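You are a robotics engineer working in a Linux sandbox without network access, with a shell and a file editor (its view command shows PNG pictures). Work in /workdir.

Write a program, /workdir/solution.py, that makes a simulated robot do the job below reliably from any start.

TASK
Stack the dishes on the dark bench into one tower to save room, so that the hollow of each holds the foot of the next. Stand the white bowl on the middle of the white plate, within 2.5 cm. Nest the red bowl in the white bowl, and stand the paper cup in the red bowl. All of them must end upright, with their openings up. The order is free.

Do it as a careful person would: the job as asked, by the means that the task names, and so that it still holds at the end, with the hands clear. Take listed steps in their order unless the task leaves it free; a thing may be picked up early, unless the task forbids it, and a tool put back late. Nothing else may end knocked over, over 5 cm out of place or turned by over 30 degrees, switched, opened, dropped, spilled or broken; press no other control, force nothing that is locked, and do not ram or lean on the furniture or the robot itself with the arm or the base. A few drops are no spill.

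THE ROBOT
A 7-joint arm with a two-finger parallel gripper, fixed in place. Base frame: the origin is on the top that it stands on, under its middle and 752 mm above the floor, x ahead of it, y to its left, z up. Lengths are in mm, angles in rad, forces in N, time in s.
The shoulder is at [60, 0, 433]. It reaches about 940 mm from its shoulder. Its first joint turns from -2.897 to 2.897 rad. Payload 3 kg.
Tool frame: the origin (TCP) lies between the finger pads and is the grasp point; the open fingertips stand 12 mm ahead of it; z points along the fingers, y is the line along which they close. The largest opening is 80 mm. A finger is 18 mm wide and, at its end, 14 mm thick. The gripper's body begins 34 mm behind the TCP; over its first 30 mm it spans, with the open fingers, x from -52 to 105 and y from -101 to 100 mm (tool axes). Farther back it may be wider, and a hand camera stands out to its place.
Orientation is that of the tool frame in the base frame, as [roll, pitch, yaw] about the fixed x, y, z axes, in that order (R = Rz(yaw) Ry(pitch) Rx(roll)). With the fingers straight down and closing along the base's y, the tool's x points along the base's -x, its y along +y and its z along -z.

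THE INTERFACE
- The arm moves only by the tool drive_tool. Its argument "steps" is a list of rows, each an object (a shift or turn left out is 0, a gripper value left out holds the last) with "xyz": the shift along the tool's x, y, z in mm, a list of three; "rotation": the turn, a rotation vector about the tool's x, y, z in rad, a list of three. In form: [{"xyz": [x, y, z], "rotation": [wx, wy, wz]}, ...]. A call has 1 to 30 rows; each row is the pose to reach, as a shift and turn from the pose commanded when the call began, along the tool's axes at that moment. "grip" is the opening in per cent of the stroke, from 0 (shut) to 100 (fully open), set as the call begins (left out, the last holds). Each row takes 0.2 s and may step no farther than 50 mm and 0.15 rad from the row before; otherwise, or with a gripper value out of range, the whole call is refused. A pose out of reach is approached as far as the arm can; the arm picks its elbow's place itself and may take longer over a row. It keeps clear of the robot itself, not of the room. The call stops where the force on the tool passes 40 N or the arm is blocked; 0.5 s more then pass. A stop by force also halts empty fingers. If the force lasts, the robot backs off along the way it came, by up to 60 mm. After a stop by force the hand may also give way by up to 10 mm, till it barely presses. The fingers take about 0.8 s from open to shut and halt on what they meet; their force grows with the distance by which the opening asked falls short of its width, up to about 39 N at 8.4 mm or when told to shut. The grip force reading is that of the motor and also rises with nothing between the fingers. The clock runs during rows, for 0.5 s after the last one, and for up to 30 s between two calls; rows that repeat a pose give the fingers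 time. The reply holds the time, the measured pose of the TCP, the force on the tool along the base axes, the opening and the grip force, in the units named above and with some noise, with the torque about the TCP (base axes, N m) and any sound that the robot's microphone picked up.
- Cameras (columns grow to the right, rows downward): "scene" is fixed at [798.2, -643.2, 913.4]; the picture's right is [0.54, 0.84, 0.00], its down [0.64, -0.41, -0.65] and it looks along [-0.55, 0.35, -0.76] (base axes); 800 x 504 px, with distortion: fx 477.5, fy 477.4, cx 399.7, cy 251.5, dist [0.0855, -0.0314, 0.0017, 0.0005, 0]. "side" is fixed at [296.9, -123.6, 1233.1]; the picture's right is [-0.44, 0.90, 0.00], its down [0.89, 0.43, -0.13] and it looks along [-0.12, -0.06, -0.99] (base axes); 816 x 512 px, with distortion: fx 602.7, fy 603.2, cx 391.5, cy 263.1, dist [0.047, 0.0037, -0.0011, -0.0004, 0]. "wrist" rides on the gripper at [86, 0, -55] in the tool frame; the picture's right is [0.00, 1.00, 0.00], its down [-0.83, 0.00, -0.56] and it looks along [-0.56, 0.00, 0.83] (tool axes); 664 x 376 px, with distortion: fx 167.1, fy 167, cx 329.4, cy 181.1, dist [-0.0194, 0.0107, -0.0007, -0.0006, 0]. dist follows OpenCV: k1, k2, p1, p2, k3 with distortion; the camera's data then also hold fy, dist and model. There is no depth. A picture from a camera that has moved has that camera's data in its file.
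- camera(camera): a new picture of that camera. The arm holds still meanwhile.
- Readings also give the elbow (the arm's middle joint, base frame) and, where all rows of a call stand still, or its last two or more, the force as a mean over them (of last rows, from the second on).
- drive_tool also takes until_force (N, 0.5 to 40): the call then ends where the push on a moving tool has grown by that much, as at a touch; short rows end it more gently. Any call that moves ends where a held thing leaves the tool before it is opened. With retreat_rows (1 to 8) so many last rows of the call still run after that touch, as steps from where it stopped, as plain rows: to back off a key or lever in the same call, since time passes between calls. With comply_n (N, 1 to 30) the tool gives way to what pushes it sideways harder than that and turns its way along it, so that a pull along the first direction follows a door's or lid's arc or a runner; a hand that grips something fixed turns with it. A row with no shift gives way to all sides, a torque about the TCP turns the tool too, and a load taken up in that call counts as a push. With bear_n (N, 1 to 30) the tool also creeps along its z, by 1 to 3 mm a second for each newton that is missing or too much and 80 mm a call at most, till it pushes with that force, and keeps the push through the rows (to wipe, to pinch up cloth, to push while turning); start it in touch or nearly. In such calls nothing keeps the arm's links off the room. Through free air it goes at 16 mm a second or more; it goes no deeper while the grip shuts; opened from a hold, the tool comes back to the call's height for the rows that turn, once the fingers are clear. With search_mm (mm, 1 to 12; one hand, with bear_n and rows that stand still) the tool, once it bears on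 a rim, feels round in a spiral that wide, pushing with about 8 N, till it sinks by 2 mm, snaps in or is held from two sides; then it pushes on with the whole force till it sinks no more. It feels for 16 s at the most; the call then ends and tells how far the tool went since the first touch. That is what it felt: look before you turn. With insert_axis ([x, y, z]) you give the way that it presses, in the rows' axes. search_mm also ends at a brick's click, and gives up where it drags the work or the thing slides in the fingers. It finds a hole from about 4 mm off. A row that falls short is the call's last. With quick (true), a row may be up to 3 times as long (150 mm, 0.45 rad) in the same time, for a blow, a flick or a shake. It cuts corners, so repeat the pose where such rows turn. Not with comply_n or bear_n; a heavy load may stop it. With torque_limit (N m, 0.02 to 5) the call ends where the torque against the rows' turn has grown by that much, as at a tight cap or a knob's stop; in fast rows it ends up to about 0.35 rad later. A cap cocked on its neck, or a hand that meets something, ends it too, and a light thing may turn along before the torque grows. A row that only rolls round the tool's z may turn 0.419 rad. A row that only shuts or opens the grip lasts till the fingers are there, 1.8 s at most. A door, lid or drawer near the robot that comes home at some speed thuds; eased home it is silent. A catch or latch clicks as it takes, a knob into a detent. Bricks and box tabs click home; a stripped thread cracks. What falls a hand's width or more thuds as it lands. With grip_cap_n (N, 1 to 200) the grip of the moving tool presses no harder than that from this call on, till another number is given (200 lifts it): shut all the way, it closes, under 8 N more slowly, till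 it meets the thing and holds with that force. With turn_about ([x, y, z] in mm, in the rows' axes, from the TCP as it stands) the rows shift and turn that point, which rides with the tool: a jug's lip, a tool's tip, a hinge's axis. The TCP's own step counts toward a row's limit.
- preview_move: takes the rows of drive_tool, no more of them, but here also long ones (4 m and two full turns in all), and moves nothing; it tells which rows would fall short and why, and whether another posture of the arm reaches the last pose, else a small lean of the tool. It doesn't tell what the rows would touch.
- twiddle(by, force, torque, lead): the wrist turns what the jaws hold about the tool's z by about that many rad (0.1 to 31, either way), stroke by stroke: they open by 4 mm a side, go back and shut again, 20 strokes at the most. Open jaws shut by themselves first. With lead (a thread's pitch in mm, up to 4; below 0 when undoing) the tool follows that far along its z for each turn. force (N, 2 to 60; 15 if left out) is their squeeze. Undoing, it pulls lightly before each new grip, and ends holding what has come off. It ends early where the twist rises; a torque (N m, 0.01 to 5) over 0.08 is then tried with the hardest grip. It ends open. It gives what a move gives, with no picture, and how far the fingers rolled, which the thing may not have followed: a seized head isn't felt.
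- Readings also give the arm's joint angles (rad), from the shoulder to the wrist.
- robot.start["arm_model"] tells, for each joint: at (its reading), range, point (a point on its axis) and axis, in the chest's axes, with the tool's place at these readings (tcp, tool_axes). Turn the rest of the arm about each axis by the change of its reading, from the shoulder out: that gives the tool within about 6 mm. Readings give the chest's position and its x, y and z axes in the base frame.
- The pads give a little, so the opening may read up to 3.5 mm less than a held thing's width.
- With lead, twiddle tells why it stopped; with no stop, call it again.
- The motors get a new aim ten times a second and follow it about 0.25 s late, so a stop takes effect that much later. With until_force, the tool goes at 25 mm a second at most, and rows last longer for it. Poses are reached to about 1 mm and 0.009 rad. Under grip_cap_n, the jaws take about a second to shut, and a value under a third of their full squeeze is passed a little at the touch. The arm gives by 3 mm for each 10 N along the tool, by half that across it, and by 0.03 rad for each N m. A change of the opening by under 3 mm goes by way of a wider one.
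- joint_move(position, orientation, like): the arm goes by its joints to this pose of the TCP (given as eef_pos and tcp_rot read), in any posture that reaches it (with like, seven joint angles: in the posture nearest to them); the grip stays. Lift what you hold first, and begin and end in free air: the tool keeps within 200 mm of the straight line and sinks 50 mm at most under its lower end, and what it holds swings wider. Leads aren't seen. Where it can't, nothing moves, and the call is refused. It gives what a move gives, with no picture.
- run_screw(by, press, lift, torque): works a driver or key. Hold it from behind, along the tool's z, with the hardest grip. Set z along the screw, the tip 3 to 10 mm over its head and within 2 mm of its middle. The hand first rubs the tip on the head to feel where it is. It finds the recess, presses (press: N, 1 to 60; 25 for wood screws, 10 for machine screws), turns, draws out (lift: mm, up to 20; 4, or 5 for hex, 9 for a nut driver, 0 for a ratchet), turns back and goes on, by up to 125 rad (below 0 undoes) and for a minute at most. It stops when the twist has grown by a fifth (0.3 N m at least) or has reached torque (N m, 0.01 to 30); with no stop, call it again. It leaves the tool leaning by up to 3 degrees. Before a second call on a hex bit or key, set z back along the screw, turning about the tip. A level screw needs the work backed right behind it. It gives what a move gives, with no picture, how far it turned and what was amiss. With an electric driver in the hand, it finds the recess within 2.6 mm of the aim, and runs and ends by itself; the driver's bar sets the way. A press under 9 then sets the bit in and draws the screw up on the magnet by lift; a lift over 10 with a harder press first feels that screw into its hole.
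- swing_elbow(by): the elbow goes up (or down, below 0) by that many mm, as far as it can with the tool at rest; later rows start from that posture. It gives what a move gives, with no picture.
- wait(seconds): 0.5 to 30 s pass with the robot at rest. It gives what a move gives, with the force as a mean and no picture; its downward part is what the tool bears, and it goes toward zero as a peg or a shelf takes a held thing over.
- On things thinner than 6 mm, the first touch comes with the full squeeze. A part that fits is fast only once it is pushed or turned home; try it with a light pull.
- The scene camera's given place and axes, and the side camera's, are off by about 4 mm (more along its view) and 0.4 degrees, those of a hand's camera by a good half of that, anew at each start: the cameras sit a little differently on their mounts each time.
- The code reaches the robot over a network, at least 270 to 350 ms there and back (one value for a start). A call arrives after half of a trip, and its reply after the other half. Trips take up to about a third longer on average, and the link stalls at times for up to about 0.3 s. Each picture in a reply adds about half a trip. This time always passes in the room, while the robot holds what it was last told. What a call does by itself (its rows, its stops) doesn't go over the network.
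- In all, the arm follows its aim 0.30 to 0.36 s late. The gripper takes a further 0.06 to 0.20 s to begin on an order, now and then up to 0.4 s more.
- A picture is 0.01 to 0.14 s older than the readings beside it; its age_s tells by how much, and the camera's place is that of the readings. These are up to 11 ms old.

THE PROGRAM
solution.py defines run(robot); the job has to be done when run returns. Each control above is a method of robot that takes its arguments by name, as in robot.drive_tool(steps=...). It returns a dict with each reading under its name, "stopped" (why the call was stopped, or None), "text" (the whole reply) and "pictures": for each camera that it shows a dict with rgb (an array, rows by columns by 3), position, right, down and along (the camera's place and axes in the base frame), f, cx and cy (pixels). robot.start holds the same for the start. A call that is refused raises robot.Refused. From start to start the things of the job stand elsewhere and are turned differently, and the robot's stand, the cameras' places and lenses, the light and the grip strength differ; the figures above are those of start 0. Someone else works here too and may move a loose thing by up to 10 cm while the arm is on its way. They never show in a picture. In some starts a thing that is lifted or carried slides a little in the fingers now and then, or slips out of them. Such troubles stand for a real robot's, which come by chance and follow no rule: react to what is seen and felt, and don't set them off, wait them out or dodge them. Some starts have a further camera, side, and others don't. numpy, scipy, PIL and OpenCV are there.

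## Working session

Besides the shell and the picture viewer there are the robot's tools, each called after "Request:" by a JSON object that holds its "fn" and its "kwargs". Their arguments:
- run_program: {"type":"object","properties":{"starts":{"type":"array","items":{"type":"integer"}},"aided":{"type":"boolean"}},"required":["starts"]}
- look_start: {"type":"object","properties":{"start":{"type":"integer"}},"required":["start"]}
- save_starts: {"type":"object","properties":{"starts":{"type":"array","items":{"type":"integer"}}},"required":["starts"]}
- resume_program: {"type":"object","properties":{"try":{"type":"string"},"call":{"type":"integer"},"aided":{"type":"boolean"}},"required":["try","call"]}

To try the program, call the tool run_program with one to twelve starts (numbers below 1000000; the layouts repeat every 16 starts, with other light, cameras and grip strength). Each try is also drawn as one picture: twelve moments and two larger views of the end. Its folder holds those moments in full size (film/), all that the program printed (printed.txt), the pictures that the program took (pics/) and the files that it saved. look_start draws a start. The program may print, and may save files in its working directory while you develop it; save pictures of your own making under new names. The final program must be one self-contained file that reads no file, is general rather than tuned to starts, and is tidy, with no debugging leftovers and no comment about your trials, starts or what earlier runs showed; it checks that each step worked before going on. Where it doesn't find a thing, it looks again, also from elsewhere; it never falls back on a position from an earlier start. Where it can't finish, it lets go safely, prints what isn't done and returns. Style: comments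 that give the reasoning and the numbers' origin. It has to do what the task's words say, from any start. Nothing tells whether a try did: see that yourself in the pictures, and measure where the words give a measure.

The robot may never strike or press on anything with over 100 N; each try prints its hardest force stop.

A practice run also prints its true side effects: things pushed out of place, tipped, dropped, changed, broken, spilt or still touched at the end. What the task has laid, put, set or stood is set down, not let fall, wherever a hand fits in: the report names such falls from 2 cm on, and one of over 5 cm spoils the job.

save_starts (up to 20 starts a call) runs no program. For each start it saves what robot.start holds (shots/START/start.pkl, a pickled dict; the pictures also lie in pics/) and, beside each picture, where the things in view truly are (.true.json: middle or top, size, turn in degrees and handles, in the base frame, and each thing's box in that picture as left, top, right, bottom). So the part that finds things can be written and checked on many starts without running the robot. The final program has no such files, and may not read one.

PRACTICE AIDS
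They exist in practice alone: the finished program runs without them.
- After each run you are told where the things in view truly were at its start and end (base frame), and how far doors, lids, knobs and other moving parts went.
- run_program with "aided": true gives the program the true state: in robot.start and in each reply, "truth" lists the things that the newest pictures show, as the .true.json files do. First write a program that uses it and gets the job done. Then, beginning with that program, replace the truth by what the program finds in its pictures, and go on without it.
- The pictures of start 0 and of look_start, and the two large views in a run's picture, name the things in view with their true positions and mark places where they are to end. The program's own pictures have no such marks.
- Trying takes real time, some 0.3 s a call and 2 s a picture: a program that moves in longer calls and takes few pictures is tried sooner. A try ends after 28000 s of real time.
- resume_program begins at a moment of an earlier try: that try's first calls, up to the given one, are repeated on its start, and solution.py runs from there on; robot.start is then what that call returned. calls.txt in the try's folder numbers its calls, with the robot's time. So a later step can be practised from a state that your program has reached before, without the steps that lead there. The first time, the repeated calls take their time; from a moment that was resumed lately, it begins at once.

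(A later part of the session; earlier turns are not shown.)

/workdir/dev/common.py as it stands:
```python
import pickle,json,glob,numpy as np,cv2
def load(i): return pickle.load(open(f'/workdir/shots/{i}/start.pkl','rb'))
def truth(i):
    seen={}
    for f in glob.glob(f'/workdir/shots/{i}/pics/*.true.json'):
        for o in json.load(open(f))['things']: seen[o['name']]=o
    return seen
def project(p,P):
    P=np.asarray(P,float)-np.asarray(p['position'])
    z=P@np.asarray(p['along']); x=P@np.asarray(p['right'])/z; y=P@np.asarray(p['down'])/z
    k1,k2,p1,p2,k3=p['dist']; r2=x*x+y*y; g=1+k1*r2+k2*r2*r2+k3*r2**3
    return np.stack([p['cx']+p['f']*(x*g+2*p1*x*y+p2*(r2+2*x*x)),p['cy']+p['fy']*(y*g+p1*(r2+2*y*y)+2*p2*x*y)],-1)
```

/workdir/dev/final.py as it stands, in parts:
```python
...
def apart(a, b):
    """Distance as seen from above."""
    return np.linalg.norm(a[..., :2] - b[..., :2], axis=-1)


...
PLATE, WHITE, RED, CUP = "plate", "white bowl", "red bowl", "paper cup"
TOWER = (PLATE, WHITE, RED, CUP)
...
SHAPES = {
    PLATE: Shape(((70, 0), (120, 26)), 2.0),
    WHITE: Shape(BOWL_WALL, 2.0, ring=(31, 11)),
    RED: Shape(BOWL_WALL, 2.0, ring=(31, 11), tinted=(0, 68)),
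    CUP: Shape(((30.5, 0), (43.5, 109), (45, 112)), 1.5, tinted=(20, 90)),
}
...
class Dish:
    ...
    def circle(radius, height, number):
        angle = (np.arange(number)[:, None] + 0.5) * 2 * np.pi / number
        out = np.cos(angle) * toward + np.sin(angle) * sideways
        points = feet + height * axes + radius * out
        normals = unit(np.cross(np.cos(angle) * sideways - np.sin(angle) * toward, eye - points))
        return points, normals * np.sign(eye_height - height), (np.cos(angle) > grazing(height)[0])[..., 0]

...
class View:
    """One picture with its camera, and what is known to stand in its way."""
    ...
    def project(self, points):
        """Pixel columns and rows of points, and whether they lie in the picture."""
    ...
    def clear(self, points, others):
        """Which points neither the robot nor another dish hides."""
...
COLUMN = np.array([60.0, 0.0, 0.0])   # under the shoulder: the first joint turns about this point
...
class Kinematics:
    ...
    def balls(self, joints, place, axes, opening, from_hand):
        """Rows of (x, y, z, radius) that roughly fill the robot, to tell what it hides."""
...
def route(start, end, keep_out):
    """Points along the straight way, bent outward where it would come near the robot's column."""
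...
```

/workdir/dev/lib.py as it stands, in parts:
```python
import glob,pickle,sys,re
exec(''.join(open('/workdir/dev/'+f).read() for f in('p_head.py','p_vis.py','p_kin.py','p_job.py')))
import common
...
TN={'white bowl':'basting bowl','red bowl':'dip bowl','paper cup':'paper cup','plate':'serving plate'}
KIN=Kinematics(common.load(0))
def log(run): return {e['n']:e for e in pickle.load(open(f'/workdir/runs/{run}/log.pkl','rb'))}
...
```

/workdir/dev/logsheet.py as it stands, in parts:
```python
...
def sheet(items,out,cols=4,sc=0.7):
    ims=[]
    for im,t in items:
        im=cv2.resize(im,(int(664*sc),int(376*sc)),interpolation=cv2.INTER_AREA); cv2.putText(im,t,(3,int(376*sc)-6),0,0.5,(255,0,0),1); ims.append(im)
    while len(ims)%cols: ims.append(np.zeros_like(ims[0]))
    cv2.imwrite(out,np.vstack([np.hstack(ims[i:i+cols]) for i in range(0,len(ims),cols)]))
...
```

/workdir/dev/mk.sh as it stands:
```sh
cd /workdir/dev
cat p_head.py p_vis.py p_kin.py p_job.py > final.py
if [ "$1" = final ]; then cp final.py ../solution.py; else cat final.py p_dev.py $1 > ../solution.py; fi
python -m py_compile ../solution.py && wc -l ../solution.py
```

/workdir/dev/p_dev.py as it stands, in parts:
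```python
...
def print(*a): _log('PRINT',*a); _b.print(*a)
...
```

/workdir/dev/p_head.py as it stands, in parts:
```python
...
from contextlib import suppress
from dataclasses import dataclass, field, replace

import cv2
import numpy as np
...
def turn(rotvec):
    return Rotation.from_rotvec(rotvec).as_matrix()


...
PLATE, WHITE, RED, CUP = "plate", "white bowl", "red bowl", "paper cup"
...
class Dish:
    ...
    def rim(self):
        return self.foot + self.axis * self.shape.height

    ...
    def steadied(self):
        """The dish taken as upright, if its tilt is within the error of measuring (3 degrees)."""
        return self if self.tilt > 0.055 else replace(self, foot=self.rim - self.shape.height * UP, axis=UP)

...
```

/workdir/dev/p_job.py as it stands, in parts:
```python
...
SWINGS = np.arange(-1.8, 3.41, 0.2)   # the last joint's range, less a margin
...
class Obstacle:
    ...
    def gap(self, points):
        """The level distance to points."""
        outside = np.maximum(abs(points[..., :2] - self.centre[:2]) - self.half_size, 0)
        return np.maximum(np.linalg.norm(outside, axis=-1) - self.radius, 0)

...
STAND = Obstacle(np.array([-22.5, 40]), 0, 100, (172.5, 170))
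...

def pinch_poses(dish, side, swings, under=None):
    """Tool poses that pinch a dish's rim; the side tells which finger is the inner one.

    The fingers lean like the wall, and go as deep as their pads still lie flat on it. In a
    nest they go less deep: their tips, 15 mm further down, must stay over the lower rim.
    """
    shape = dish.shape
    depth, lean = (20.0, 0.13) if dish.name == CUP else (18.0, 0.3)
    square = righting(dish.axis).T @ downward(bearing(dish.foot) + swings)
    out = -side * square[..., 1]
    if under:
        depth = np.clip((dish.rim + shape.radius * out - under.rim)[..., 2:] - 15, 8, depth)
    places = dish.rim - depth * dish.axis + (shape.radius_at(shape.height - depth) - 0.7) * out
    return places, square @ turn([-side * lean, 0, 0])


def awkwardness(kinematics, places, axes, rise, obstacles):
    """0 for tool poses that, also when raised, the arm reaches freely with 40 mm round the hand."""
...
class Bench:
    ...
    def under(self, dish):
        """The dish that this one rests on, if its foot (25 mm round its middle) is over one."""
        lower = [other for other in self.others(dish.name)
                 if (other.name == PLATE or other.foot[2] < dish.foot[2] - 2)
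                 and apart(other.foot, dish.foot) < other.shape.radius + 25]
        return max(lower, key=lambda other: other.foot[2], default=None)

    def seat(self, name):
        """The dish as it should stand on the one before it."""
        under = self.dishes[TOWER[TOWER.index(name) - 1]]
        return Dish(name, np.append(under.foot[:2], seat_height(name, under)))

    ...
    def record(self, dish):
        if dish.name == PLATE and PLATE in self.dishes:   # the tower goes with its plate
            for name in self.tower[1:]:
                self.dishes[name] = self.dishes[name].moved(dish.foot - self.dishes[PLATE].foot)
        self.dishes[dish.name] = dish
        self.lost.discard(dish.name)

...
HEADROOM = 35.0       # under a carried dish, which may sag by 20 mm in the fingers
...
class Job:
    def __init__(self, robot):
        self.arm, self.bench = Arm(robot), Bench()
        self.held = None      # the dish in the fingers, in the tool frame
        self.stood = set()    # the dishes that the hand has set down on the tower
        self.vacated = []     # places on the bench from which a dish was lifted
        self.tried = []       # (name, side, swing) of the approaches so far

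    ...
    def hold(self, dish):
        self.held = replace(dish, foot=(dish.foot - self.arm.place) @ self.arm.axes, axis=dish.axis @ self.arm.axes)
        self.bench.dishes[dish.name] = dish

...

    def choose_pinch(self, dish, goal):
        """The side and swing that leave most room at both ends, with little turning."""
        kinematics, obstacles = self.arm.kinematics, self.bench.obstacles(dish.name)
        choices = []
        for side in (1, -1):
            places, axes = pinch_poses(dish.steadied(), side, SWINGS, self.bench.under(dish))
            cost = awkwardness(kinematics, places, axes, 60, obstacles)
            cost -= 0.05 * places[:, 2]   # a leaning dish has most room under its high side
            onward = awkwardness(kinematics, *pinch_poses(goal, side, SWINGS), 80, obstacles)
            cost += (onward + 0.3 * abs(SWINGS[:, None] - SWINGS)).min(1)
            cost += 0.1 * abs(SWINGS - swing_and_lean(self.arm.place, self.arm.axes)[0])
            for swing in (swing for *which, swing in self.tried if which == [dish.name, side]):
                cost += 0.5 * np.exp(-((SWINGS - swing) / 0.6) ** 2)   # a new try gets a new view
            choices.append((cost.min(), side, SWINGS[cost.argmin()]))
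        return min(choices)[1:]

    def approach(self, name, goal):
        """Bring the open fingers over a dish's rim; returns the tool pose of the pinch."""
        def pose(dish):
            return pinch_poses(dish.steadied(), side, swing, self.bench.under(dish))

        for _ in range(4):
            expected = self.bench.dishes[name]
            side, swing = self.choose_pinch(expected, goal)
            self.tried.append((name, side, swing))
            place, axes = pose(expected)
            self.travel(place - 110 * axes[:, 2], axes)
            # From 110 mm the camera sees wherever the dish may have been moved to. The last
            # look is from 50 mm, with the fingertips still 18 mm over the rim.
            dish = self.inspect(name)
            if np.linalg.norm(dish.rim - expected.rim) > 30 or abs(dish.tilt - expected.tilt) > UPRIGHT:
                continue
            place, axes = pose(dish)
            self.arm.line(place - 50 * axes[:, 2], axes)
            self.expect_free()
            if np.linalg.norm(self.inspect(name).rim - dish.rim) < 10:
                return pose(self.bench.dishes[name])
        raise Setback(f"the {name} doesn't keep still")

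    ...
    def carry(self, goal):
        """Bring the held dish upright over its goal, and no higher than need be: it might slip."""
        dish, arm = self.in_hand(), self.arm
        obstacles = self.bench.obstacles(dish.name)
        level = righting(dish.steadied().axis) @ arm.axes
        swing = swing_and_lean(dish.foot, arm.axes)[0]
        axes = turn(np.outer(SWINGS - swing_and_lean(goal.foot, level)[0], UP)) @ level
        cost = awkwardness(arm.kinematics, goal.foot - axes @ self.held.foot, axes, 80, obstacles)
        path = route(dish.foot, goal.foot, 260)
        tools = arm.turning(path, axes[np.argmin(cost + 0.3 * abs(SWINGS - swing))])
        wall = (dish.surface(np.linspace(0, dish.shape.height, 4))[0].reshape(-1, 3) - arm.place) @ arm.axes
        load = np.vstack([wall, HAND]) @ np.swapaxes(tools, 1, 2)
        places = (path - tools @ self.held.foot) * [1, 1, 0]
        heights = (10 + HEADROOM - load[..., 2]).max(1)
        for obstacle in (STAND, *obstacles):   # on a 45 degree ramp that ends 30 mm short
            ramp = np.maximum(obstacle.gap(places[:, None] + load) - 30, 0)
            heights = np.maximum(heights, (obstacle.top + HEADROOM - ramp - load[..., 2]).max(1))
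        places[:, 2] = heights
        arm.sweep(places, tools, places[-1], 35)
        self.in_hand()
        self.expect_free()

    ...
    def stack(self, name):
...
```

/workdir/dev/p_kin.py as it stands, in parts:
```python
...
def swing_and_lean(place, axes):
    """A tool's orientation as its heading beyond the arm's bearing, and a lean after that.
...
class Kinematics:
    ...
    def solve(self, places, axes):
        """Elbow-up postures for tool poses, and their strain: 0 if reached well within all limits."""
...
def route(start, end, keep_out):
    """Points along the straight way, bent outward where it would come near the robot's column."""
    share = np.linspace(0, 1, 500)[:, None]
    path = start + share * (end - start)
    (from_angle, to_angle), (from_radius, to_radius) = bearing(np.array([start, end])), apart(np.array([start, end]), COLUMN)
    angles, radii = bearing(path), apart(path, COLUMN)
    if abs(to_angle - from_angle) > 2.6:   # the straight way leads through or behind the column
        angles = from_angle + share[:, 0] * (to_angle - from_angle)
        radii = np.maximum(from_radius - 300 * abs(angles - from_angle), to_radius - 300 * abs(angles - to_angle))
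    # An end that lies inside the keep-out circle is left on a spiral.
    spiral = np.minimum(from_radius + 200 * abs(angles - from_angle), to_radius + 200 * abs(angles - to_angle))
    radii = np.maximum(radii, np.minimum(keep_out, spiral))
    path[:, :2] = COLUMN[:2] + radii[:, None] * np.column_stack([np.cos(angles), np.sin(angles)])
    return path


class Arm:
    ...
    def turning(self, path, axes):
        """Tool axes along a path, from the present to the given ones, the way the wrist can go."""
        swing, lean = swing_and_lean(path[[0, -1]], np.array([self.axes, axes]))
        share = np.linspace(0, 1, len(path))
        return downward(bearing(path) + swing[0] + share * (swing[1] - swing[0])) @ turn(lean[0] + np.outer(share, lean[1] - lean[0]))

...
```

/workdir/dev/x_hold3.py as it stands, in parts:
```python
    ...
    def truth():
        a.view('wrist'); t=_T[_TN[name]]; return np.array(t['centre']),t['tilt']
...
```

```bash
cd /workdir/dev && cat > t_map.py <<'E'
from lib import *
def top(i,paths=None):
    s=common.load(i); T=common.truth(i)
    X,Y=np.meshgrid(np.arange(1000,-400,-3.),np.arange(750,-750,-3.),indexing='ij'); P=np.stack([X,Y,0*X],-1)
    im=np.zeros(X.shape+(3,),np.uint8)
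    for c in('side','scene'):
        if c not in s['pictures']: continue
        R=Rotation.from_euler('xyz',s['tcp_rot']).as_matrix()
        v=View(s['pictures'][c],KIN.balls(np.array(s['joint angles']),np.array(s['eef_pos']),R,80,False),False)
        u,w,seen=v.project(P); col=cv2.remap(s['pictures'][c]['rgb'][:,:,::-1].copy(),u,w,cv2.INTER_LINEAR)
        ok=seen&np.stack([v.clear(p,[]) for p in P])&((im.sum(-1)==0)|(col.sum(-1)<im.sum(-1)))
        im[ok]=np.maximum(col[ok],1)
    px=lambda p:(int((750-p[1])/3),int((1000-p[0])/3))
    for r in(260,330): cv2.circle(im,px(COLUMN),r//3,(0,200,255),1)
    cv2.rectangle(im,px((150,210)),px((-195,-130)),(255,100,0),1)
    D={k:np.array(T[TN[k]]['centre'])*[1,1,0] for k in TOWER}
    for k in TOWER: cv2.circle(im,px(D[k]),int(SHAPES[k].radius/3),(0,255,0),1)
    for k in TOWER[1:]:
        p=(paths or (lambda k,a,b:route(a,b,260)))(k,D[k],D[PLATE]); cv2.polylines(im,[np.array([px(q) for q in p])],False,(0,0,255),1)
    return im
if __name__=='__main__':
    sheet([(top(i),str(i)) for i in(0,3,4,5,6,9,10,12,13,15,7,1)],'/workdir/dev/s.png',cols=4,sc=0.95)
E
cat logsheet.py; python t_map.py
```

```text
import sys,pickle,cv2,numpy as np
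def sheet(items,out,cols=4,sc=0.7):
    ims=[]
    for im,t in items:
        im=cv2.resize(im,(int(664*sc),int(376*sc)),interpolation=cv2.INTER_AREA); cv2.putText(im,t,(3,int(376*sc)-6),0,0.5,(255,0,0),1); ims.append(im)
    while len(ims)%cols: ims.append(np.zeros_like(ims[0]))
    cv2.imwrite(out,np.vstack([np.hstack(ims[i:i+cols]) for i in range(0,len(ims),cols)]))
if __name__=='__main__':
    L=pickle.load(open(sys.argv[1]+'/log.pkl','rb'))
    sheet([(e['pic']['rgb'][:,:,::-1],e['tag']) for e in L if e['cam']=='wrist' and e['tag'].split()[-1] in sys.argv[2].split(',')],'dev/s.png')
```

View /workdir/dev/s.png

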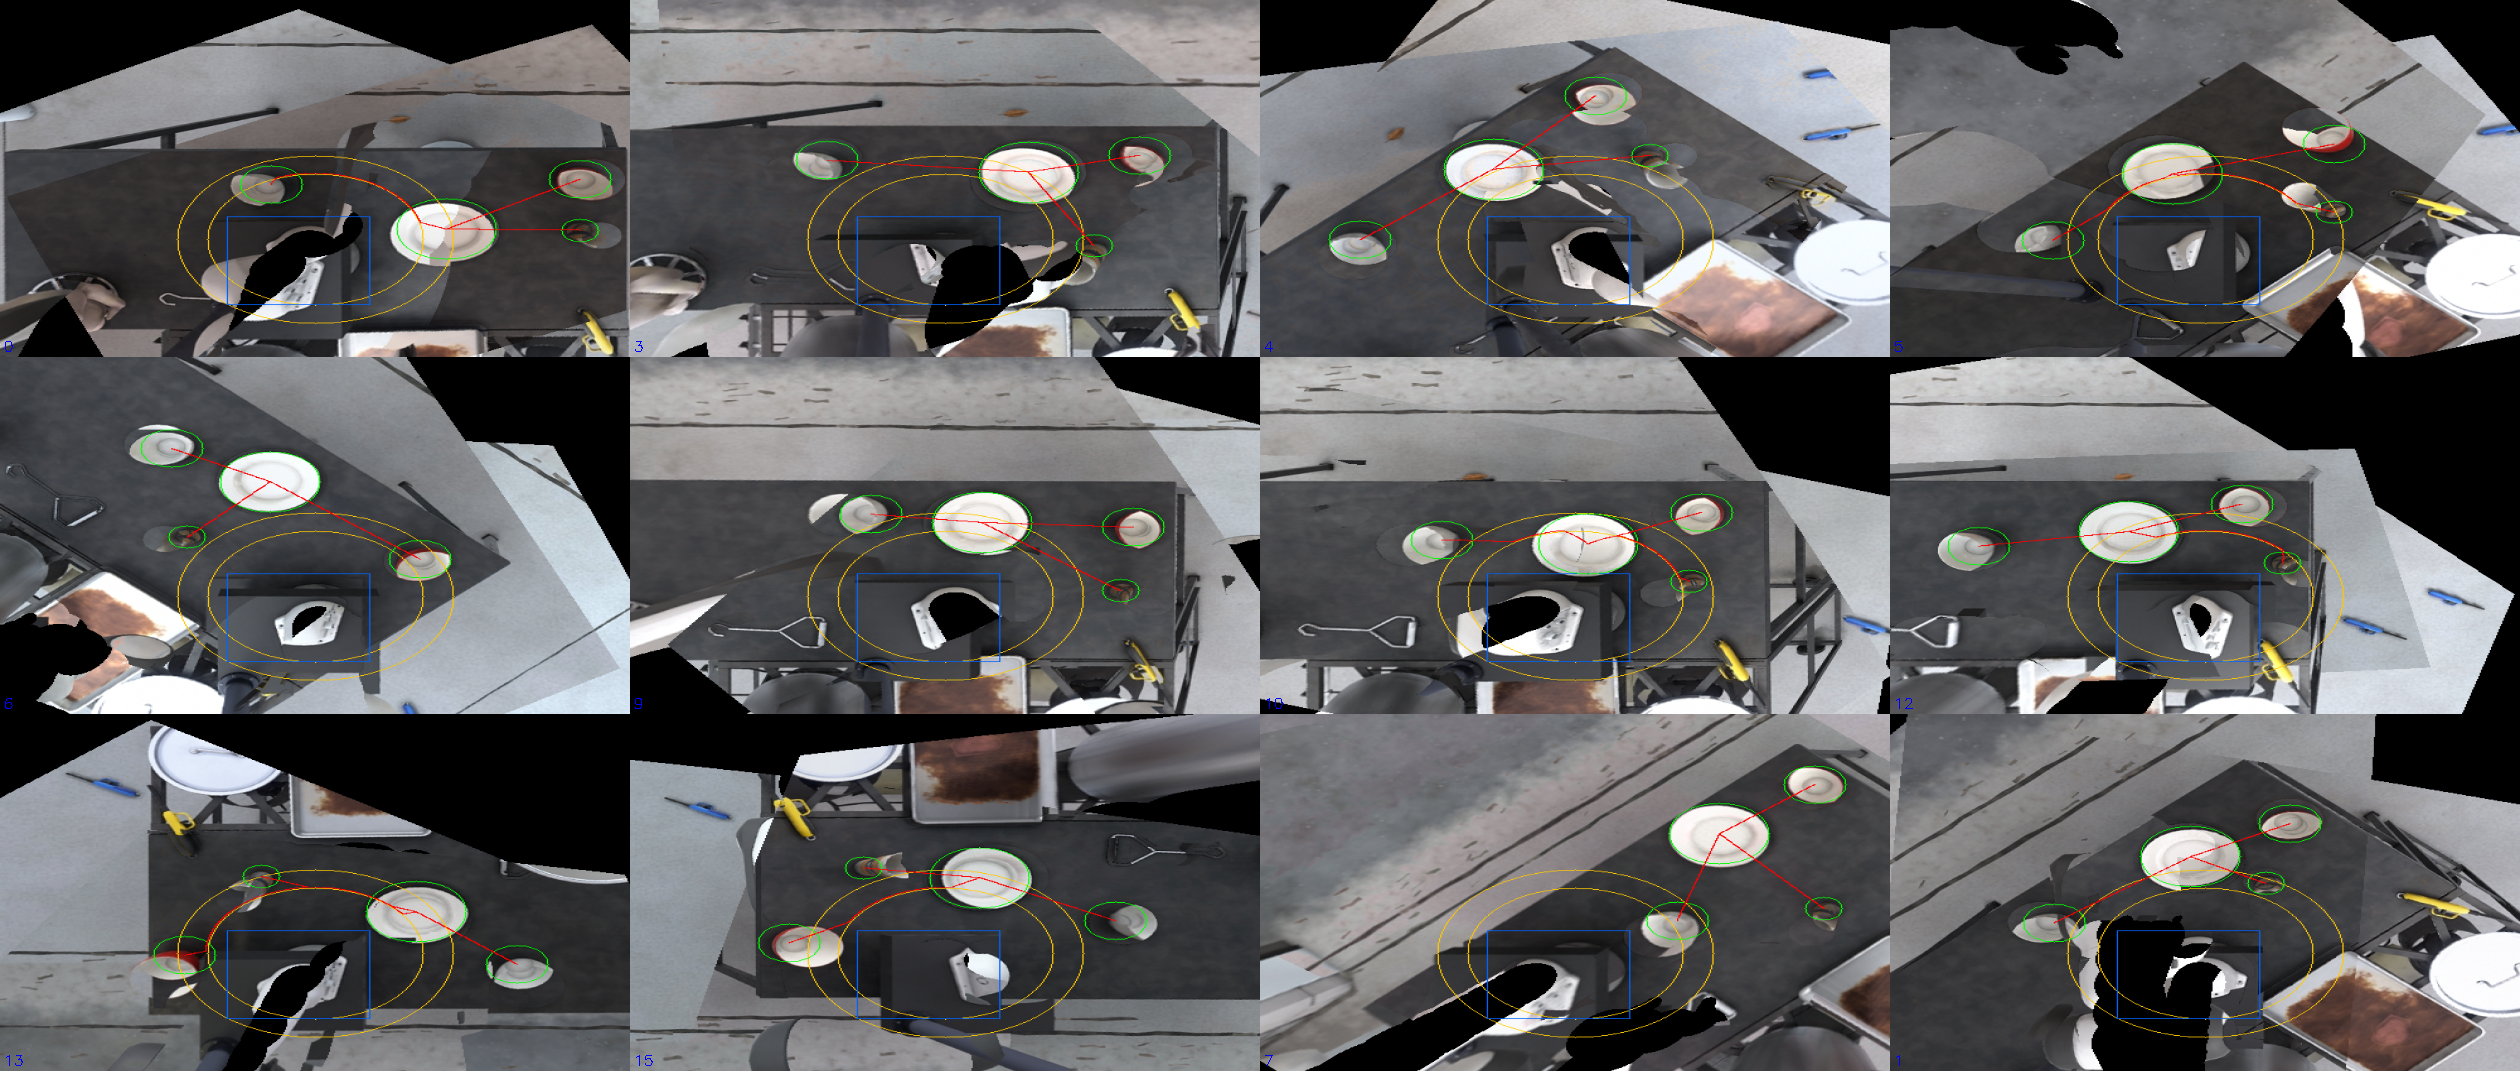

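```bash
cd /workdir/dev && cat > moved.py <<'E'
from lib import *
for d in sorted(sum([glob.glob('/workdir/runs/'+a) for a in sys.argv[1:]],[])):
    try: L=pickle.load(open(d+'/log.pkl','rb'))
    except Exception: continue
    if not L or not isinstance(L[0],dict) or 'truth' not in L[0]: continue
    last={}; out=[]; touched=set()
    for e in L:
        h=e.get('held'); 
        if h: touched.add(h[0])
        for k in TOWER:
            t=e['truth'].get(TN[k])
            if not t: continue
            c=np.array(t['centre'])
            if k in last and apart(c,last[k])>25 and not (h and h[0]==k) and abs(c[2]-last[k][2])<8: out.append('%s@%s tower%d %s->%s r%d->%d d%d'%(k,e['tag'],len(e.get('tower',[])),last[k][:2],c[:2],apart(last[k],COLUMN),apart(c,COLUMN),apart(c,last[k])))
            last[k]=c
    if out: print(d.split('/')[-1],' | '.join(out))
E
python moved.py '005*' '007*' '008*' '009*' '015*'; grep -v "best\|^   \|PIC" ../runs/015_start106/log.txt | sed 's/F \[.*\] w/ w/' | cut -c1-150
```

```text
005_start0 plate@white over tower0 [ 101. -313.]->[   6. -417.] r315->420 d140 | white bowl@white over tower0 [272. 105.]->[ 109. -309.] r236->312 d444 | paper cup@cup pre tower0 [  97. -630.]->[ 184. -677.] r631->688 d98 | white bowl@cup over tower0 [  45. -429.]->[  11. -367.] r429->370 d70 | red bowl@cup over tower0 [  63. -418.]->[  20. -348.] r418->350 d82 | red bowl@cup set tower0 [  20. -348.]->[ -70. -303.] r350->329 d100 | paper cup@cup placed tower0 [ 106. -427.]->[ 228. -323.] r429->364 d160
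005_start2 white bowl@white over tower0 [303. 158.]->[392. 448.] r289->557 d303
005_start4 white bowl@white over tower0 [ 64. 509.]->[335. 193.] r509->335 d416 | red bowl@red hover tower0 [625. -49.]->[ 613. -100.] r567->561 d52
005_start7 white bowl@white pre tower0 [ 189. -243.]->[ 242. -271.] r275->326 d59
007_start12 red bowl@red pre tower0 [424. -89.]->[402. -42.] r374->344 d51
007_start14 paper cup@cup pre tower0 [750. 119.]->[701.  54.] r700->643 d81
007_start15 white bowl@white pre tower0 [ 189. -406.]->[ 223. -361.] r426->396 d56
007_start18 white bowl@white pre tower0 [306. 157.]->[232. 109.] r291->203 d88
007_start24 white bowl@white pre tower0 [333. 105.]->[392. 119.] r292->352 d60
007_start6 red bowl@red pre tower0 [ 208. -249.]->[ 157. -225.] r289->245 d56
007_start9 red bowl@red pre tower0 [ 332. -449.]->[ 348. -388.] r524->483 d63
009_start36 paper cup@36 approach tower3 [ 390. -177.]->[ 388. -242.] r374->407 d65
009_start38 white bowl@7 approach tower1 [641. 341.]->[715. 284.] r673->713 d93
009_start39 red bowl@21 approach tower2 [ 724. -571.]->[ 715. -499.] r875->823 d72
009_start45 red bowl@30 survey tower2 [ 53. 312.]->[ 41. 287.] r312->287 d27
009_start47 white bowl@8 approach tower1 [ 189. -406.]->[ 279. -423.] r426->476 d91 | plate@34 survey tower2 [358. -83.]->[ 356. -118.] r309->318 d35 | white bowl@34 survey tower2 [357. -85.]->[ 355. -156.] r308->333 d71
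015_start100 red bowl@22 inspect tower2 [625. -49.]->[576.  19.] r567->516 d83
015_start105 white bowl@7 inspect tower1 [383. 176.]->[385. 256.] r367->413 d80
015_start109 red bowl@24 inspect tower2 [ 53. 312.]->[130. 303.] r312->310 d77
015_start110 red bowl@22 inspect tower2 [683. 609.]->[635. 657.] r871->873 d67
0 init.__init__.__init__ 0.0 [464.6, 312.0, 289.4]  w 79.9 0.0 [0.64, 0.1, 0.02, 2.35, -0.0, 0.7, 0.66]  
4 advance.approach.travel 10.0 [337.4, 403.9, 155.5]  w 48.0 0.0 [0.88, 0.46, 0.08, 2.19, -0.04, 0.79, 1.62]  
6 advance.approach 12.0 [330.9, 390.5, 98.1]  w 48.0 0.0 [0.89, 0.58, 0.07, 2.21, -0.06, 0.65, 1.63]  
8 advance.pinch 15.5 [321.6, 378.2, 50.0]  w 48.0 0.1 [0.9, 0.69, 0.06, 2.21, -0.07, 0.55, 1.63]  
9 advance.pinch.grip 17.3 [321.9, 378.2, 50.8]  w 11.7 32.6 [0.89, 0.68, 0.06, 2.21, -0.06, 0.56, 1.63]  
10 advance.carry 21.7 [327.9, -39.7, 134.3]  w 11.7 32.8 [0.26, 0.17, -0.35, 2.89, 0.23, 0.4, 1.44]  
12 advance.lower.lower 23.3 [333.7, -44.2, 133.7]  w 11.7 33.0 [0.25, 0.18, -0.35, 2.87, 0.23, 0.41, 1.42]  
13 advance.lower.lower 26.6 [333.1, -45.1, 74.4]  w 11.7 33.0 [0.09, 0.43, -0.14, 2.79, 0.46, 0.24, 1.25]  
14 advance.lower.lower 29.6 [334.0, -44.4, 57.3]  w 11.7 33.1 [0.05, 0.5, -0.09, 2.76, 0.49, 0.2, 1.22] stopped in row 11: the force on the tool chang
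15 advance.release.grip 31.8 [334.1, -44.4, 57.2]  w 24.6 0.1 [0.05, 0.5, -0.09, 2.76, 0.49, 0.2, 1.22]  
16 advance.release.withdraw 33.3 [346.8, -46.7, 101.4]  w 24.6 0.0 [0.18, 0.34, -0.25, 2.79, 0.38, 0.34, 1.31]  
17 advance.release.withdraw 34.8 [346.8, -45.7, 150.5]  w 48.3 0.0 [0.29, 0.13, -0.41, 2.85, 0.16, 0.48, 1.47]  
19 advance.approach.travel 39.3 [461.8, -370.8, 155.7]  w 48.3 0.0 [-0.23, 0.66, -0.54, 1.96, 0.42, 0.95, 1.32]  
20 advance.approach.travel.raise_elbow 41.3 [462.1, -370.9, 156.2]  w 48.3 0.0 [-0.74, 0.58, -0.01, 1.98, 0.01, 0.89, 1.58]  
22 advance.approach 43.3 [451.5, -358.0, 97.3]  w 48.3 0.1 [-0.72, 0.68, -0.02, 2.0, 0.02, 0.76, 1.58]  
24 advance.pinch 48.5 [443.1, -348.9, 49.7]  w 48.3 0.1 [-0.72, 0.77, -0.02, 2.0, 0.04, 0.66, 1.57]  
25 advance.pinch.grip 50.1 [442.3, -349.0, 50.0]  w 10.9 33.2 [-0.73, 0.77, -0.01, 2.0, 0.04, 0.66, 1.56]  
26 advance.carry 53.9 [336.1, -39.9, 157.9]  w 10.9 32.7 [-0.38, 0.06, 0.22, 2.89, -0.01, 0.48, 1.6]  
28 advance.lower.lower 55.6 [332.6, -44.2, 158.0]  w 10.9 33.6 [-0.39, 0.06, 0.22, 2.9, -0.02, 0.49, 1.59]  
29 advance.lower.lower 59.1 [332.3, -42.1, 97.3]  w 10.9 33.1 [-0.37, 0.33, 0.14, 2.84, -0.22, 0.28, 1.73]  
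30 advance.lower.lower 61.3 [331.8, -42.9, 88.2]  w 10.9 32.8 [-0.35, 0.37, 0.12, 2.83, -0.23, 0.25, 1.74] stopped in row 7: the force on the tool cha
31 advance.release.grip 62.6 [331.9, -42.9, 88.4]  w 23.7 0.2 [-0.35, 0.36, 0.12, 2.83, -0.23, 0.25, 1.74]  
32 advance.release.withdraw 64.1 [344.1, -45.2, 131.3]  w 23.7 0.0 [-0.42, 0.2, 0.22, 2.84, -0.12, 0.4, 1.66]  
33 advance.release.withdraw 65.5 [344.4, -45.4, 180.9]  w 47.9 0.0 [-0.43, -0.02, 0.27, 2.88, 0.02, 0.58, 1.56]  
35 advance.approach.travel 70.8 [117.2, -324.4, 202.7]  w 47.9 0.1 [-1.03, -0.07, -0.38, 2.87, -0.01, 0.46, 1.76]  
37 advance.approach 72.8 [122.5, -318.2, 140.6]  w 47.9 0.1 [-1.03, 0.19, -0.27, 2.83, 0.34, 0.27, 1.5]  
39 advance.pinch 76.2 [122.6, -312.4, 92.1]  w 47.9 0.1 [-1.23, 0.38, -0.04, 2.79, 0.51, 0.11, 1.37]  
40 advance.pinch.grip 77.9 [122.5, -312.4, 92.3]  w 2.6 33.0 [-1.23, 0.38, -0.04, 2.79, 0.51, 0.11, 1.37]  
41 advance.carry 82.8 [302.2, -41.4, 224.5]  w 2.5 32.6 [-1.09, -0.82, 1.27, 3.03, 1.08, 0.98, 1.04]  
43 advance.lower.lower 84.5 [302.5, -43.4, 224.8]  w 2.5 33.2 [-1.1, -0.82, 1.27, 3.03, 1.08, 0.97, 1.03]  
44 advance.lower.lower 88.6 [301.5, -44.5, 148.3]  w 2.5 33.3 [-1.57, -0.58, 1.82, 2.96, 1.36, 0.65, 0.85]  
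45 advance.lower.lower 91.8 [302.1, -43.8, 129.8]  w 2.5 33.2 [-1.7, -0.62, 1.98, 2.92, 1.47, 0.65, 0.78] stopped in row 12: the force on the tool cha
46 advance.release.grip 93.1 [302.1, -43.8, 129.8]  w 23.6 0.1 [-1.7, -0.62, 1.98, 2.92, 1.47, 0.65, 0.78]  
47 advance.release.withdraw 94.8 [307.7, -45.8, 173.9]  w 23.6 0.1 [-1.39, -0.58, 1.59, 2.98, 1.21, 0.7, 0.95]  
48 advance.release.withdraw 96.2 [307.9, -45.1, 224.8]  w 47.6 0.1 [-1.11, -0.77, 1.25, 3.02, 1.04, 0.93, 1.05]  
50  98.1 [306.7, -45.6, 273.5]  w 47.6 0.1 [-1.01, -0.96, 1.06, 3.01, 0.91, 1.14, 1.09]  
PRINT Done: plate, white bowl, red bowl and paper cup stand in one tower.
```

```bash
cd /workdir/dev && python - <<'E'
s=open('p_job.py').read()
def rep(a,b):
    global s
    assert s.count(a)==1,(a,s.count(a)); s=s.replace(a,b)
rep('''def pinch_poses(dish, side, swings, under=None):
    """Tool poses that pinch a dish's rim; the side tells which finger is the inner one.

    The fingers lean like the wall, and go as deep as their pads still lie flat on it. In a
    nest they go less deep: their tips, 15 mm further down, must stay over the lower rim.
    """''','''def pinch_poses(dish, side, pitch, swings, under=None):
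    """Tool poses that pinch a dish's rim; the side tells which finger is the inner one.

    The fingers lean like the wall, may be pitched along it, and go as deep as their pads still
    lie flat on it. In a nest they go less deep: their tips, 15 mm on, must clear the lower rim.
    """''')
rep("return places, square @ turn([-side * lean, 0, 0])","return places, square @ turn([-side * lean, 0, 0]) @ turn([0, pitch, 0])")
a=s.index('    def choose_pinch('); b=s.index('    def approach(')
s=s[:a]+'''    def choose_pinch(self, dish, goal):
        """The side, pitch and swing that leave most room at both ends, with little turning."""
        kinematics, obstacles = self.arm.kinematics, self.bench.obstacles(dish.name)
        choices = []
        # A pitch of 0.3 moves the wrist by 60 mm, which helps very near the column and far out.
        for side, pitch in product((1, -1), (0.0, 0.3, -0.3)):
            places, axes = pinch_poses(dish.steadied(), side, pitch, SWINGS, self.bench.under(dish))
            cost = awkwardness(kinematics, places, axes, 60, obstacles) + 5 * abs(pitch)
            cost -= 0.05 * places[:, 2]   # a leaning dish has most room under its high side
            onward = awkwardness(kinematics, *pinch_poses(goal, side, pitch, SWINGS), 80, obstacles)
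            cost += (onward + 0.3 * abs(SWINGS[:, None] - SWINGS)).min(1)
            cost += 0.1 * abs(SWINGS - swing_and_lean(self.arm.place, self.arm.axes)[0])
            for swing in (swing for *which, _, swing in self.tried if which == [dish.name, side]):
                cost += 0.5 * np.exp(-((SWINGS - swing) / 0.6) ** 2)   # a new try gets a new view
            choices.append((cost.min(), side, pitch, SWINGS[cost.argmin()]))
        return min(choices)[1:]

'''+s[b:]
rep("pinch_poses(dish.steadied(), side, swing, self.bench.under(dish))","pinch_poses(dish.steadied(), *choice, self.bench.under(dish))")
rep('''            side, swing = self.choose_pinch(expected, goal)
            self.tried.append((name, side, swing))''','''            choice = self.choose_pinch(expected, goal)
            self.tried.append((name, *choice))''')
rep("# (name, side, swing) of the approaches","# (name, side, pitch, swing) of the approaches")
rep('''        for obstacle in (STAND, *obstacles):   # on a 45 degree ramp that ends 30 mm short
            ramp = np.maximum(obstacle.gap(places[:, None] + load) - 30, 0)
            heights = np.maximum(heights, (obstacle.top + HEADROOM - ramp - load[..., 2]).max(1))
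        places[:, 2] = heights
''','''        # A dish may have been seen only from afar, so it gets a wider berth than the stand.
        for obstacle, berth in [(STAND, 15), *((obstacle, 40) for obstacle in obstacles)]:
            near = obstacle.gap(places[:, None] + load) < berth
            heights = np.maximum(heights, ((obstacle.top + HEADROOM - load[..., 2]) * near).max(1))
        places[:, 2] = (heights - apart(places[:, None], places)).max(1)   # on 45 degree ramps
''')
rep("route(dish.foot, goal.foot, 260)","route(dish.foot, goal.foot, 280)")
open('p_job.py','w').write(s)
s=open('p_head.py').read()
rep("from dataclasses import dataclass, field, replace\n","from dataclasses import dataclass, field, replace\nfrom itertools import product\n")
open('p_head.py','w').write(s)
s=open('p_kin.py').read()
rep("from_radius + 200 * abs(angles - from_angle), to_radius + 200 * abs(angles - to_angle)","from_radius + 400 * abs(angles - from_angle), to_radius + 400 * abs(angles - to_angle)")
open('p_kin.py','w').write(s)
E
sh mk.sh
cat > t_plan.py <<'E'
from lib import *
import time
np.set_printoptions(precision=2,suppress=True,linewidth=200)
class Rb:
    Refused=RuntimeError
def plan(i,move=None):
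    r=Rb(); r.start=common.load(i); j=Job(r); T=common.truth(i); b=j.bench
    for k in TOWER: b.record(Dish(k,np.array(T[TN[k]]['centre'])*[1,1,0]))
    if move: b.record(Dish(move[0],np.array(move[1],float)))
    out=[]
    for k in TOWER[1:]:
        d=b.dishes[k]; g=b.seat(k); t=time.process_time(); c=j.choose_pinch(d,g); t=time.process_time()-t
        p,R=pinch_poses(d,*c); j.arm.place,j.arm.axes,j.arm.opening=p,R,5; j.hold(d)
        S={}
        j.arm.follow=lambda P,A,**o: S.update(P=P,A=A)
        j.carry(g); q,s=KIN.solve(S['P'],S['A']); z=S['P'][:,2]-p[2]
        q0,s0=KIN.solve(np.array([p,p-110*R[:,2]]),np.array([R,R]))
        out.append('%s s%+d p%+.1f sw%.1f strain %.1f/%.1f carry %.1f j4 %.2f zmax %d high%d/%d'%(k[:3],*c,s0[0],s0[1],s.max(),max(q[:,3].max(),q0[:,3].max()),z.max(),(z>60).sum(),len(z)))
        b.record(g); b.tower.append(k); j.held=None; j.arm.place,j.arm.axes=S['P'][-1],S['A'][-1]
    print(i,move or '',' | '.join(out),'%.1fs'%t)
if __name__=='__main__':
    for i in range(16): plan(i)
    plan(12,(CUP,[205,-100,0])); plan(12,(CUP,[100,-190,0])); plan(0,(WHITE,[230,30,0])); plan(10,(CUP,[100,-180,0])); plan(2,(RED,[720,720,0])); plan(13,(RED,[40,290,0]))
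E
python t_plan.py
```

```text
1082 ../solution.py
0  whi s+1 p+0.0 sw1.4 strain 0.0/0.1 carry 0.1 j4 2.72 zmax 61 high9/24 | red s+1 p+0.0 sw2.4 strain 0.0/0.1 carry 0.0 j4 2.65 zmax 108 high8/15 | pap s+1 p+0.0 sw1.6 strain 0.0/0.0 carry 0.4 j4 2.78 zmax 133 high9/14 0.6s
1  whi s-1 p+0.0 sw-0.2 strain 0.0/0.0 carry 0.1 j4 2.69 zmax 61 high8/17 | red s-1 p+0.0 sw-0.4 strain 0.0/0.0 carry 0.0 j4 2.53 zmax 108 high9/13 | pap s-1 p+0.0 sw-1.6 strain 0.1/0.2 carry 0.4 j4 2.78 zmax 133 high10/12 0.7s
2  whi s+1 p+0.0 sw0.8 strain 0.0/0.0 carry 0.0 j4 2.63 zmax 61 high7/13 | red s-1 p+0.0 sw1.4 strain 0.1/0.0 carry 0.0 j4 2.41 zmax 108 high8/14 | pap s-1 p+0.0 sw1.2 strain 0.0/0.0 carry 0.0 j4 2.40 zmax 133 high9/14 0.6s
3  whi s+1 p+0.0 sw1.4 strain 0.0/0.0 carry 0.0 j4 2.63 zmax 61 high8/20 | red s+1 p+0.0 sw1.4 strain 0.0/0.0 carry 0.0 j4 2.51 zmax 108 high8/13 | pap s+1 p+0.0 sw1.4 strain 0.0/0.0 carry 0.7 j4 2.83 zmax 133 high9/15 0.6s
4  whi s-1 p+0.0 sw-0.4 strain 0.0/0.0 carry 0.0 j4 2.61 zmax 61 high7/16 | red s-1 p+0.0 sw-0.6 strain 0.0/0.0 carry 0.0 j4 2.61 zmax 108 high9/17 | pap s-1 p+0.0 sw-1.4 strain 0.0/0.0 carry 0.7 j4 2.83 zmax 133 high9/17 0.9s
5  whi s+1 p+0.0 sw1.4 strain 0.0/0.0 carry 0.0 j4 2.68 zmax 112 high15/19 | red s+1 p+0.0 sw1.4 strain 0.0/0.0 carry 0.1 j4 2.71 zmax 108 high9/18 | pap s+1 p+0.3 sw1.0 strain 0.0/0.0 carry 0.8 j4 2.84 zmax 133 high10/20 0.9s
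6  whi s-1 p+0.0 sw-0.6 strain 0.0/0.0 carry 0.0 j4 2.17 zmax 61 high8/12 | red s-1 p+0.0 sw-0.8 strain 0.0/0.0 carry 0.0 j4 2.67 zmax 108 high8/19 | pap s-1 p+0.0 sw-0.8 strain 0.0/0.0 carry 0.0 j4 2.59 zmax 133 high9/14 0.7s
7  whi s+1 p+0.0 sw1.4 strain 0.0/0.0 carry 0.0 j4 2.62 zmax 61 high8/15 | red s-1 p+0.0 sw2.0 strain 0.1/0.0 carry 0.0 j4 2.39 zmax 108 high8/13 | pap s+1 p+0.0 sw1.8 strain 0.0/0.0 carry 0.0 j4 1.90 zmax 133 high9/17 0.6s
8  whi s-1 p+0.0 sw-0.8 strain 0.0/0.0 carry 0.0 j4 2.62 zmax 61 high8/13 | red s-1 p+0.0 sw1.2 strain 0.3/0.0 carry 0.1 j4 2.39 zmax 108 high8/13 | pap s-1 p+0.0 sw1.2 strain 0.0/0.0 carry 0.0 j4 2.36 zmax 133 high9/13 0.6s
9  whi s+1 p+0.0 sw1.0 strain 0.0/0.0 carry 0.0 j4 2.61 zmax 61 high8/13 | red s+1 p+0.0 sw1.2 strain 0.0/0.0 carry 0.0 j4 2.61 zmax 108 high9/16 | pap s+1 p+0.0 sw1.6 strain 0.0/0.0 carry 1.2 j4 2.89 zmax 133 high10/19 0.6s
10  whi s+1 p+0.0 sw1.4 strain 0.0/0.0 carry 0.9 j4 2.85 zmax 61 high10/18 | red s+1 p+0.0 sw1.6 strain 0.0/0.0 carry 1.2 j4 2.89 zmax 108 high9/14 | pap s+1 p-0.3 sw2.0 strain 0.1/0.2 carry 2.9 j4 3.03 zmax 133 high11/18 0.6s
11  whi s-1 p+0.0 sw0.8 strain 0.0/0.0 carry 0.0 j4 2.56 zmax 61 high7/17 | red s+1 p+0.0 sw0.6 strain 0.0/0.0 carry 0.0 j4 2.60 zmax 108 high8/13 | pap s+1 p+0.0 sw0.8 strain 0.0/0.0 carry 0.0 j4 2.45 zmax 133 high9/13 0.6s
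12  whi s-1 p+0.0 sw-1.4 strain 0.0/0.0 carry 0.0 j4 2.54 zmax 61 high8/15 | red s-1 p+0.0 sw-1.4 strain 0.0/0.0 carry 0.0 j4 2.60 zmax 108 high9/15 | pap s-1 p+0.3 sw-1.2 strain 0.6/1.2 carry 1.2 j4 2.89 zmax 133 high10/21 0.6s
13  whi s+1 p+0.0 sw1.0 strain 0.0/0.0 carry 0.0 j4 2.64 zmax 61 high8/14 | red s+1 p+0.0 sw1.2 strain 0.0/0.0 carry 0.1 j4 2.70 zmax 147 high31/34 | pap s+1 p+0.0 sw1.6 strain 0.0/0.1 carry 1.2 j4 2.89 zmax 133 high10/19 0.8s
14  whi s+1 p+0.0 sw-0.0 strain 0.0/0.1 carry 0.0 j4 2.72 zmax 61 high8/13 | red s-1 p+0.0 sw1.2 strain 0.0/0.0 carry 0.0 j4 2.42 zmax 108 high8/14 | pap s-1 p+0.0 sw1.2 strain 0.0/0.0 carry 0.0 j4 2.41 zmax 133 high8/12 0.6s
15  whi s-1 p+0.0 sw-0.8 strain 0.0/0.0 carry 0.0 j4 2.63 zmax 61 high8/16 | red s-1 p+0.0 sw-1.0 strain 0.0/0.0 carry 0.1 j4 2.72 zmax 147 high21/25 | pap s-1 p+0.0 sw-1.6 strain 0.0/0.0 carry 0.5 j4 2.81 zmax 133 high10/14 0.7s
12 ('paper cup', [205, -100, 0]) whi s-1 p+0.0 sw-1.4 strain 0.0/0.0 carry 0.0 j4 2.54 zmax 61 high8/15 | red s-1 p+0.0 sw-1.4 strain 0.0/0.0 carry 0.0 j4 2.60 zmax 108 high9/15 | pap s+1 p+0.3 sw1.6 strain 1.2/3.9 carry 2.4 j4 3.09 zmax 133 high9/17 0.6s
12 ('paper cup', [100, -190, 0]) whi s-1 p+0.0 sw-1.4 strain 0.0/0.0 carry 0.0 j4 2.54 zmax 61 high8/15 | red s-1 p+0.0 sw-1.4 strain 0.0/0.0 carry 0.0 j4 2.60 zmax 108 high9/15 | pap s-1 p+0.3 sw-1.2 strain 1.1/2.3 carry 2.1 j4 2.99 zmax 133 high10/26 0.6s
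0 ('white bowl', [230, 30, 0]) whi s+1 p+0.0 sw1.0 strain 0.4/1.7 carry 2.1 j4 2.97 zmax 81 high11/23 | red s+1 p+0.0 sw2.4 strain 0.0/0.1 carry 0.0 j4 2.65 zmax 108 high8/15 | pap s+1 p+0.0 sw1.6 strain 0.0/0.0 carry 0.4 j4 2.78 zmax 133 high9/14 0.6s
10 ('paper cup', [100, -180, 0]) whi s+1 p+0.0 sw1.4 strain 0.0/0.0 carry 0.9 j4 2.85 zmax 61 high10/18 | red s+1 p+0.0 sw1.6 strain 0.0/0.0 carry 1.2 j4 2.89 zmax 108 high9/14 | pap s+1 p-0.3 sw2.0 strain 1.3/2.7 carry 2.9 j4 3.03 zmax 133 high11/19 0.6s
2 ('red bowl', [720, 720, 0]) whi s+1 p+0.0 sw0.8 strain 0.0/0.0 carry 0.0 j4 2.63 zmax 61 high7/13 | red s-1 p+0.0 sw1.6 strain 444.7/36.1 carry 436.7 j4 2.41 zmax 108 high8/17 | pap s-1 p+0.0 sw1.2 strain 0.0/0.0 carry 0.0 j4 2.40 zmax 133 high9/14 0.9s
13 ('red bowl', [40, 290, 0]) whi s+1 p+0.0 sw1.0 strain 0.0/0.0 carry 0.0 j4 2.64 zmax 61 high8/14 | red s+1 p+0.0 sw1.2 strain 0.0/0.0 carry 0.1 j4 2.70 zmax 147 high31/34 | pap s+1 p+0.0 sw1.6 strain 0.0/0.1 carry 1.2 j4 2.89 zmax 133 high10/19 0.7s
```

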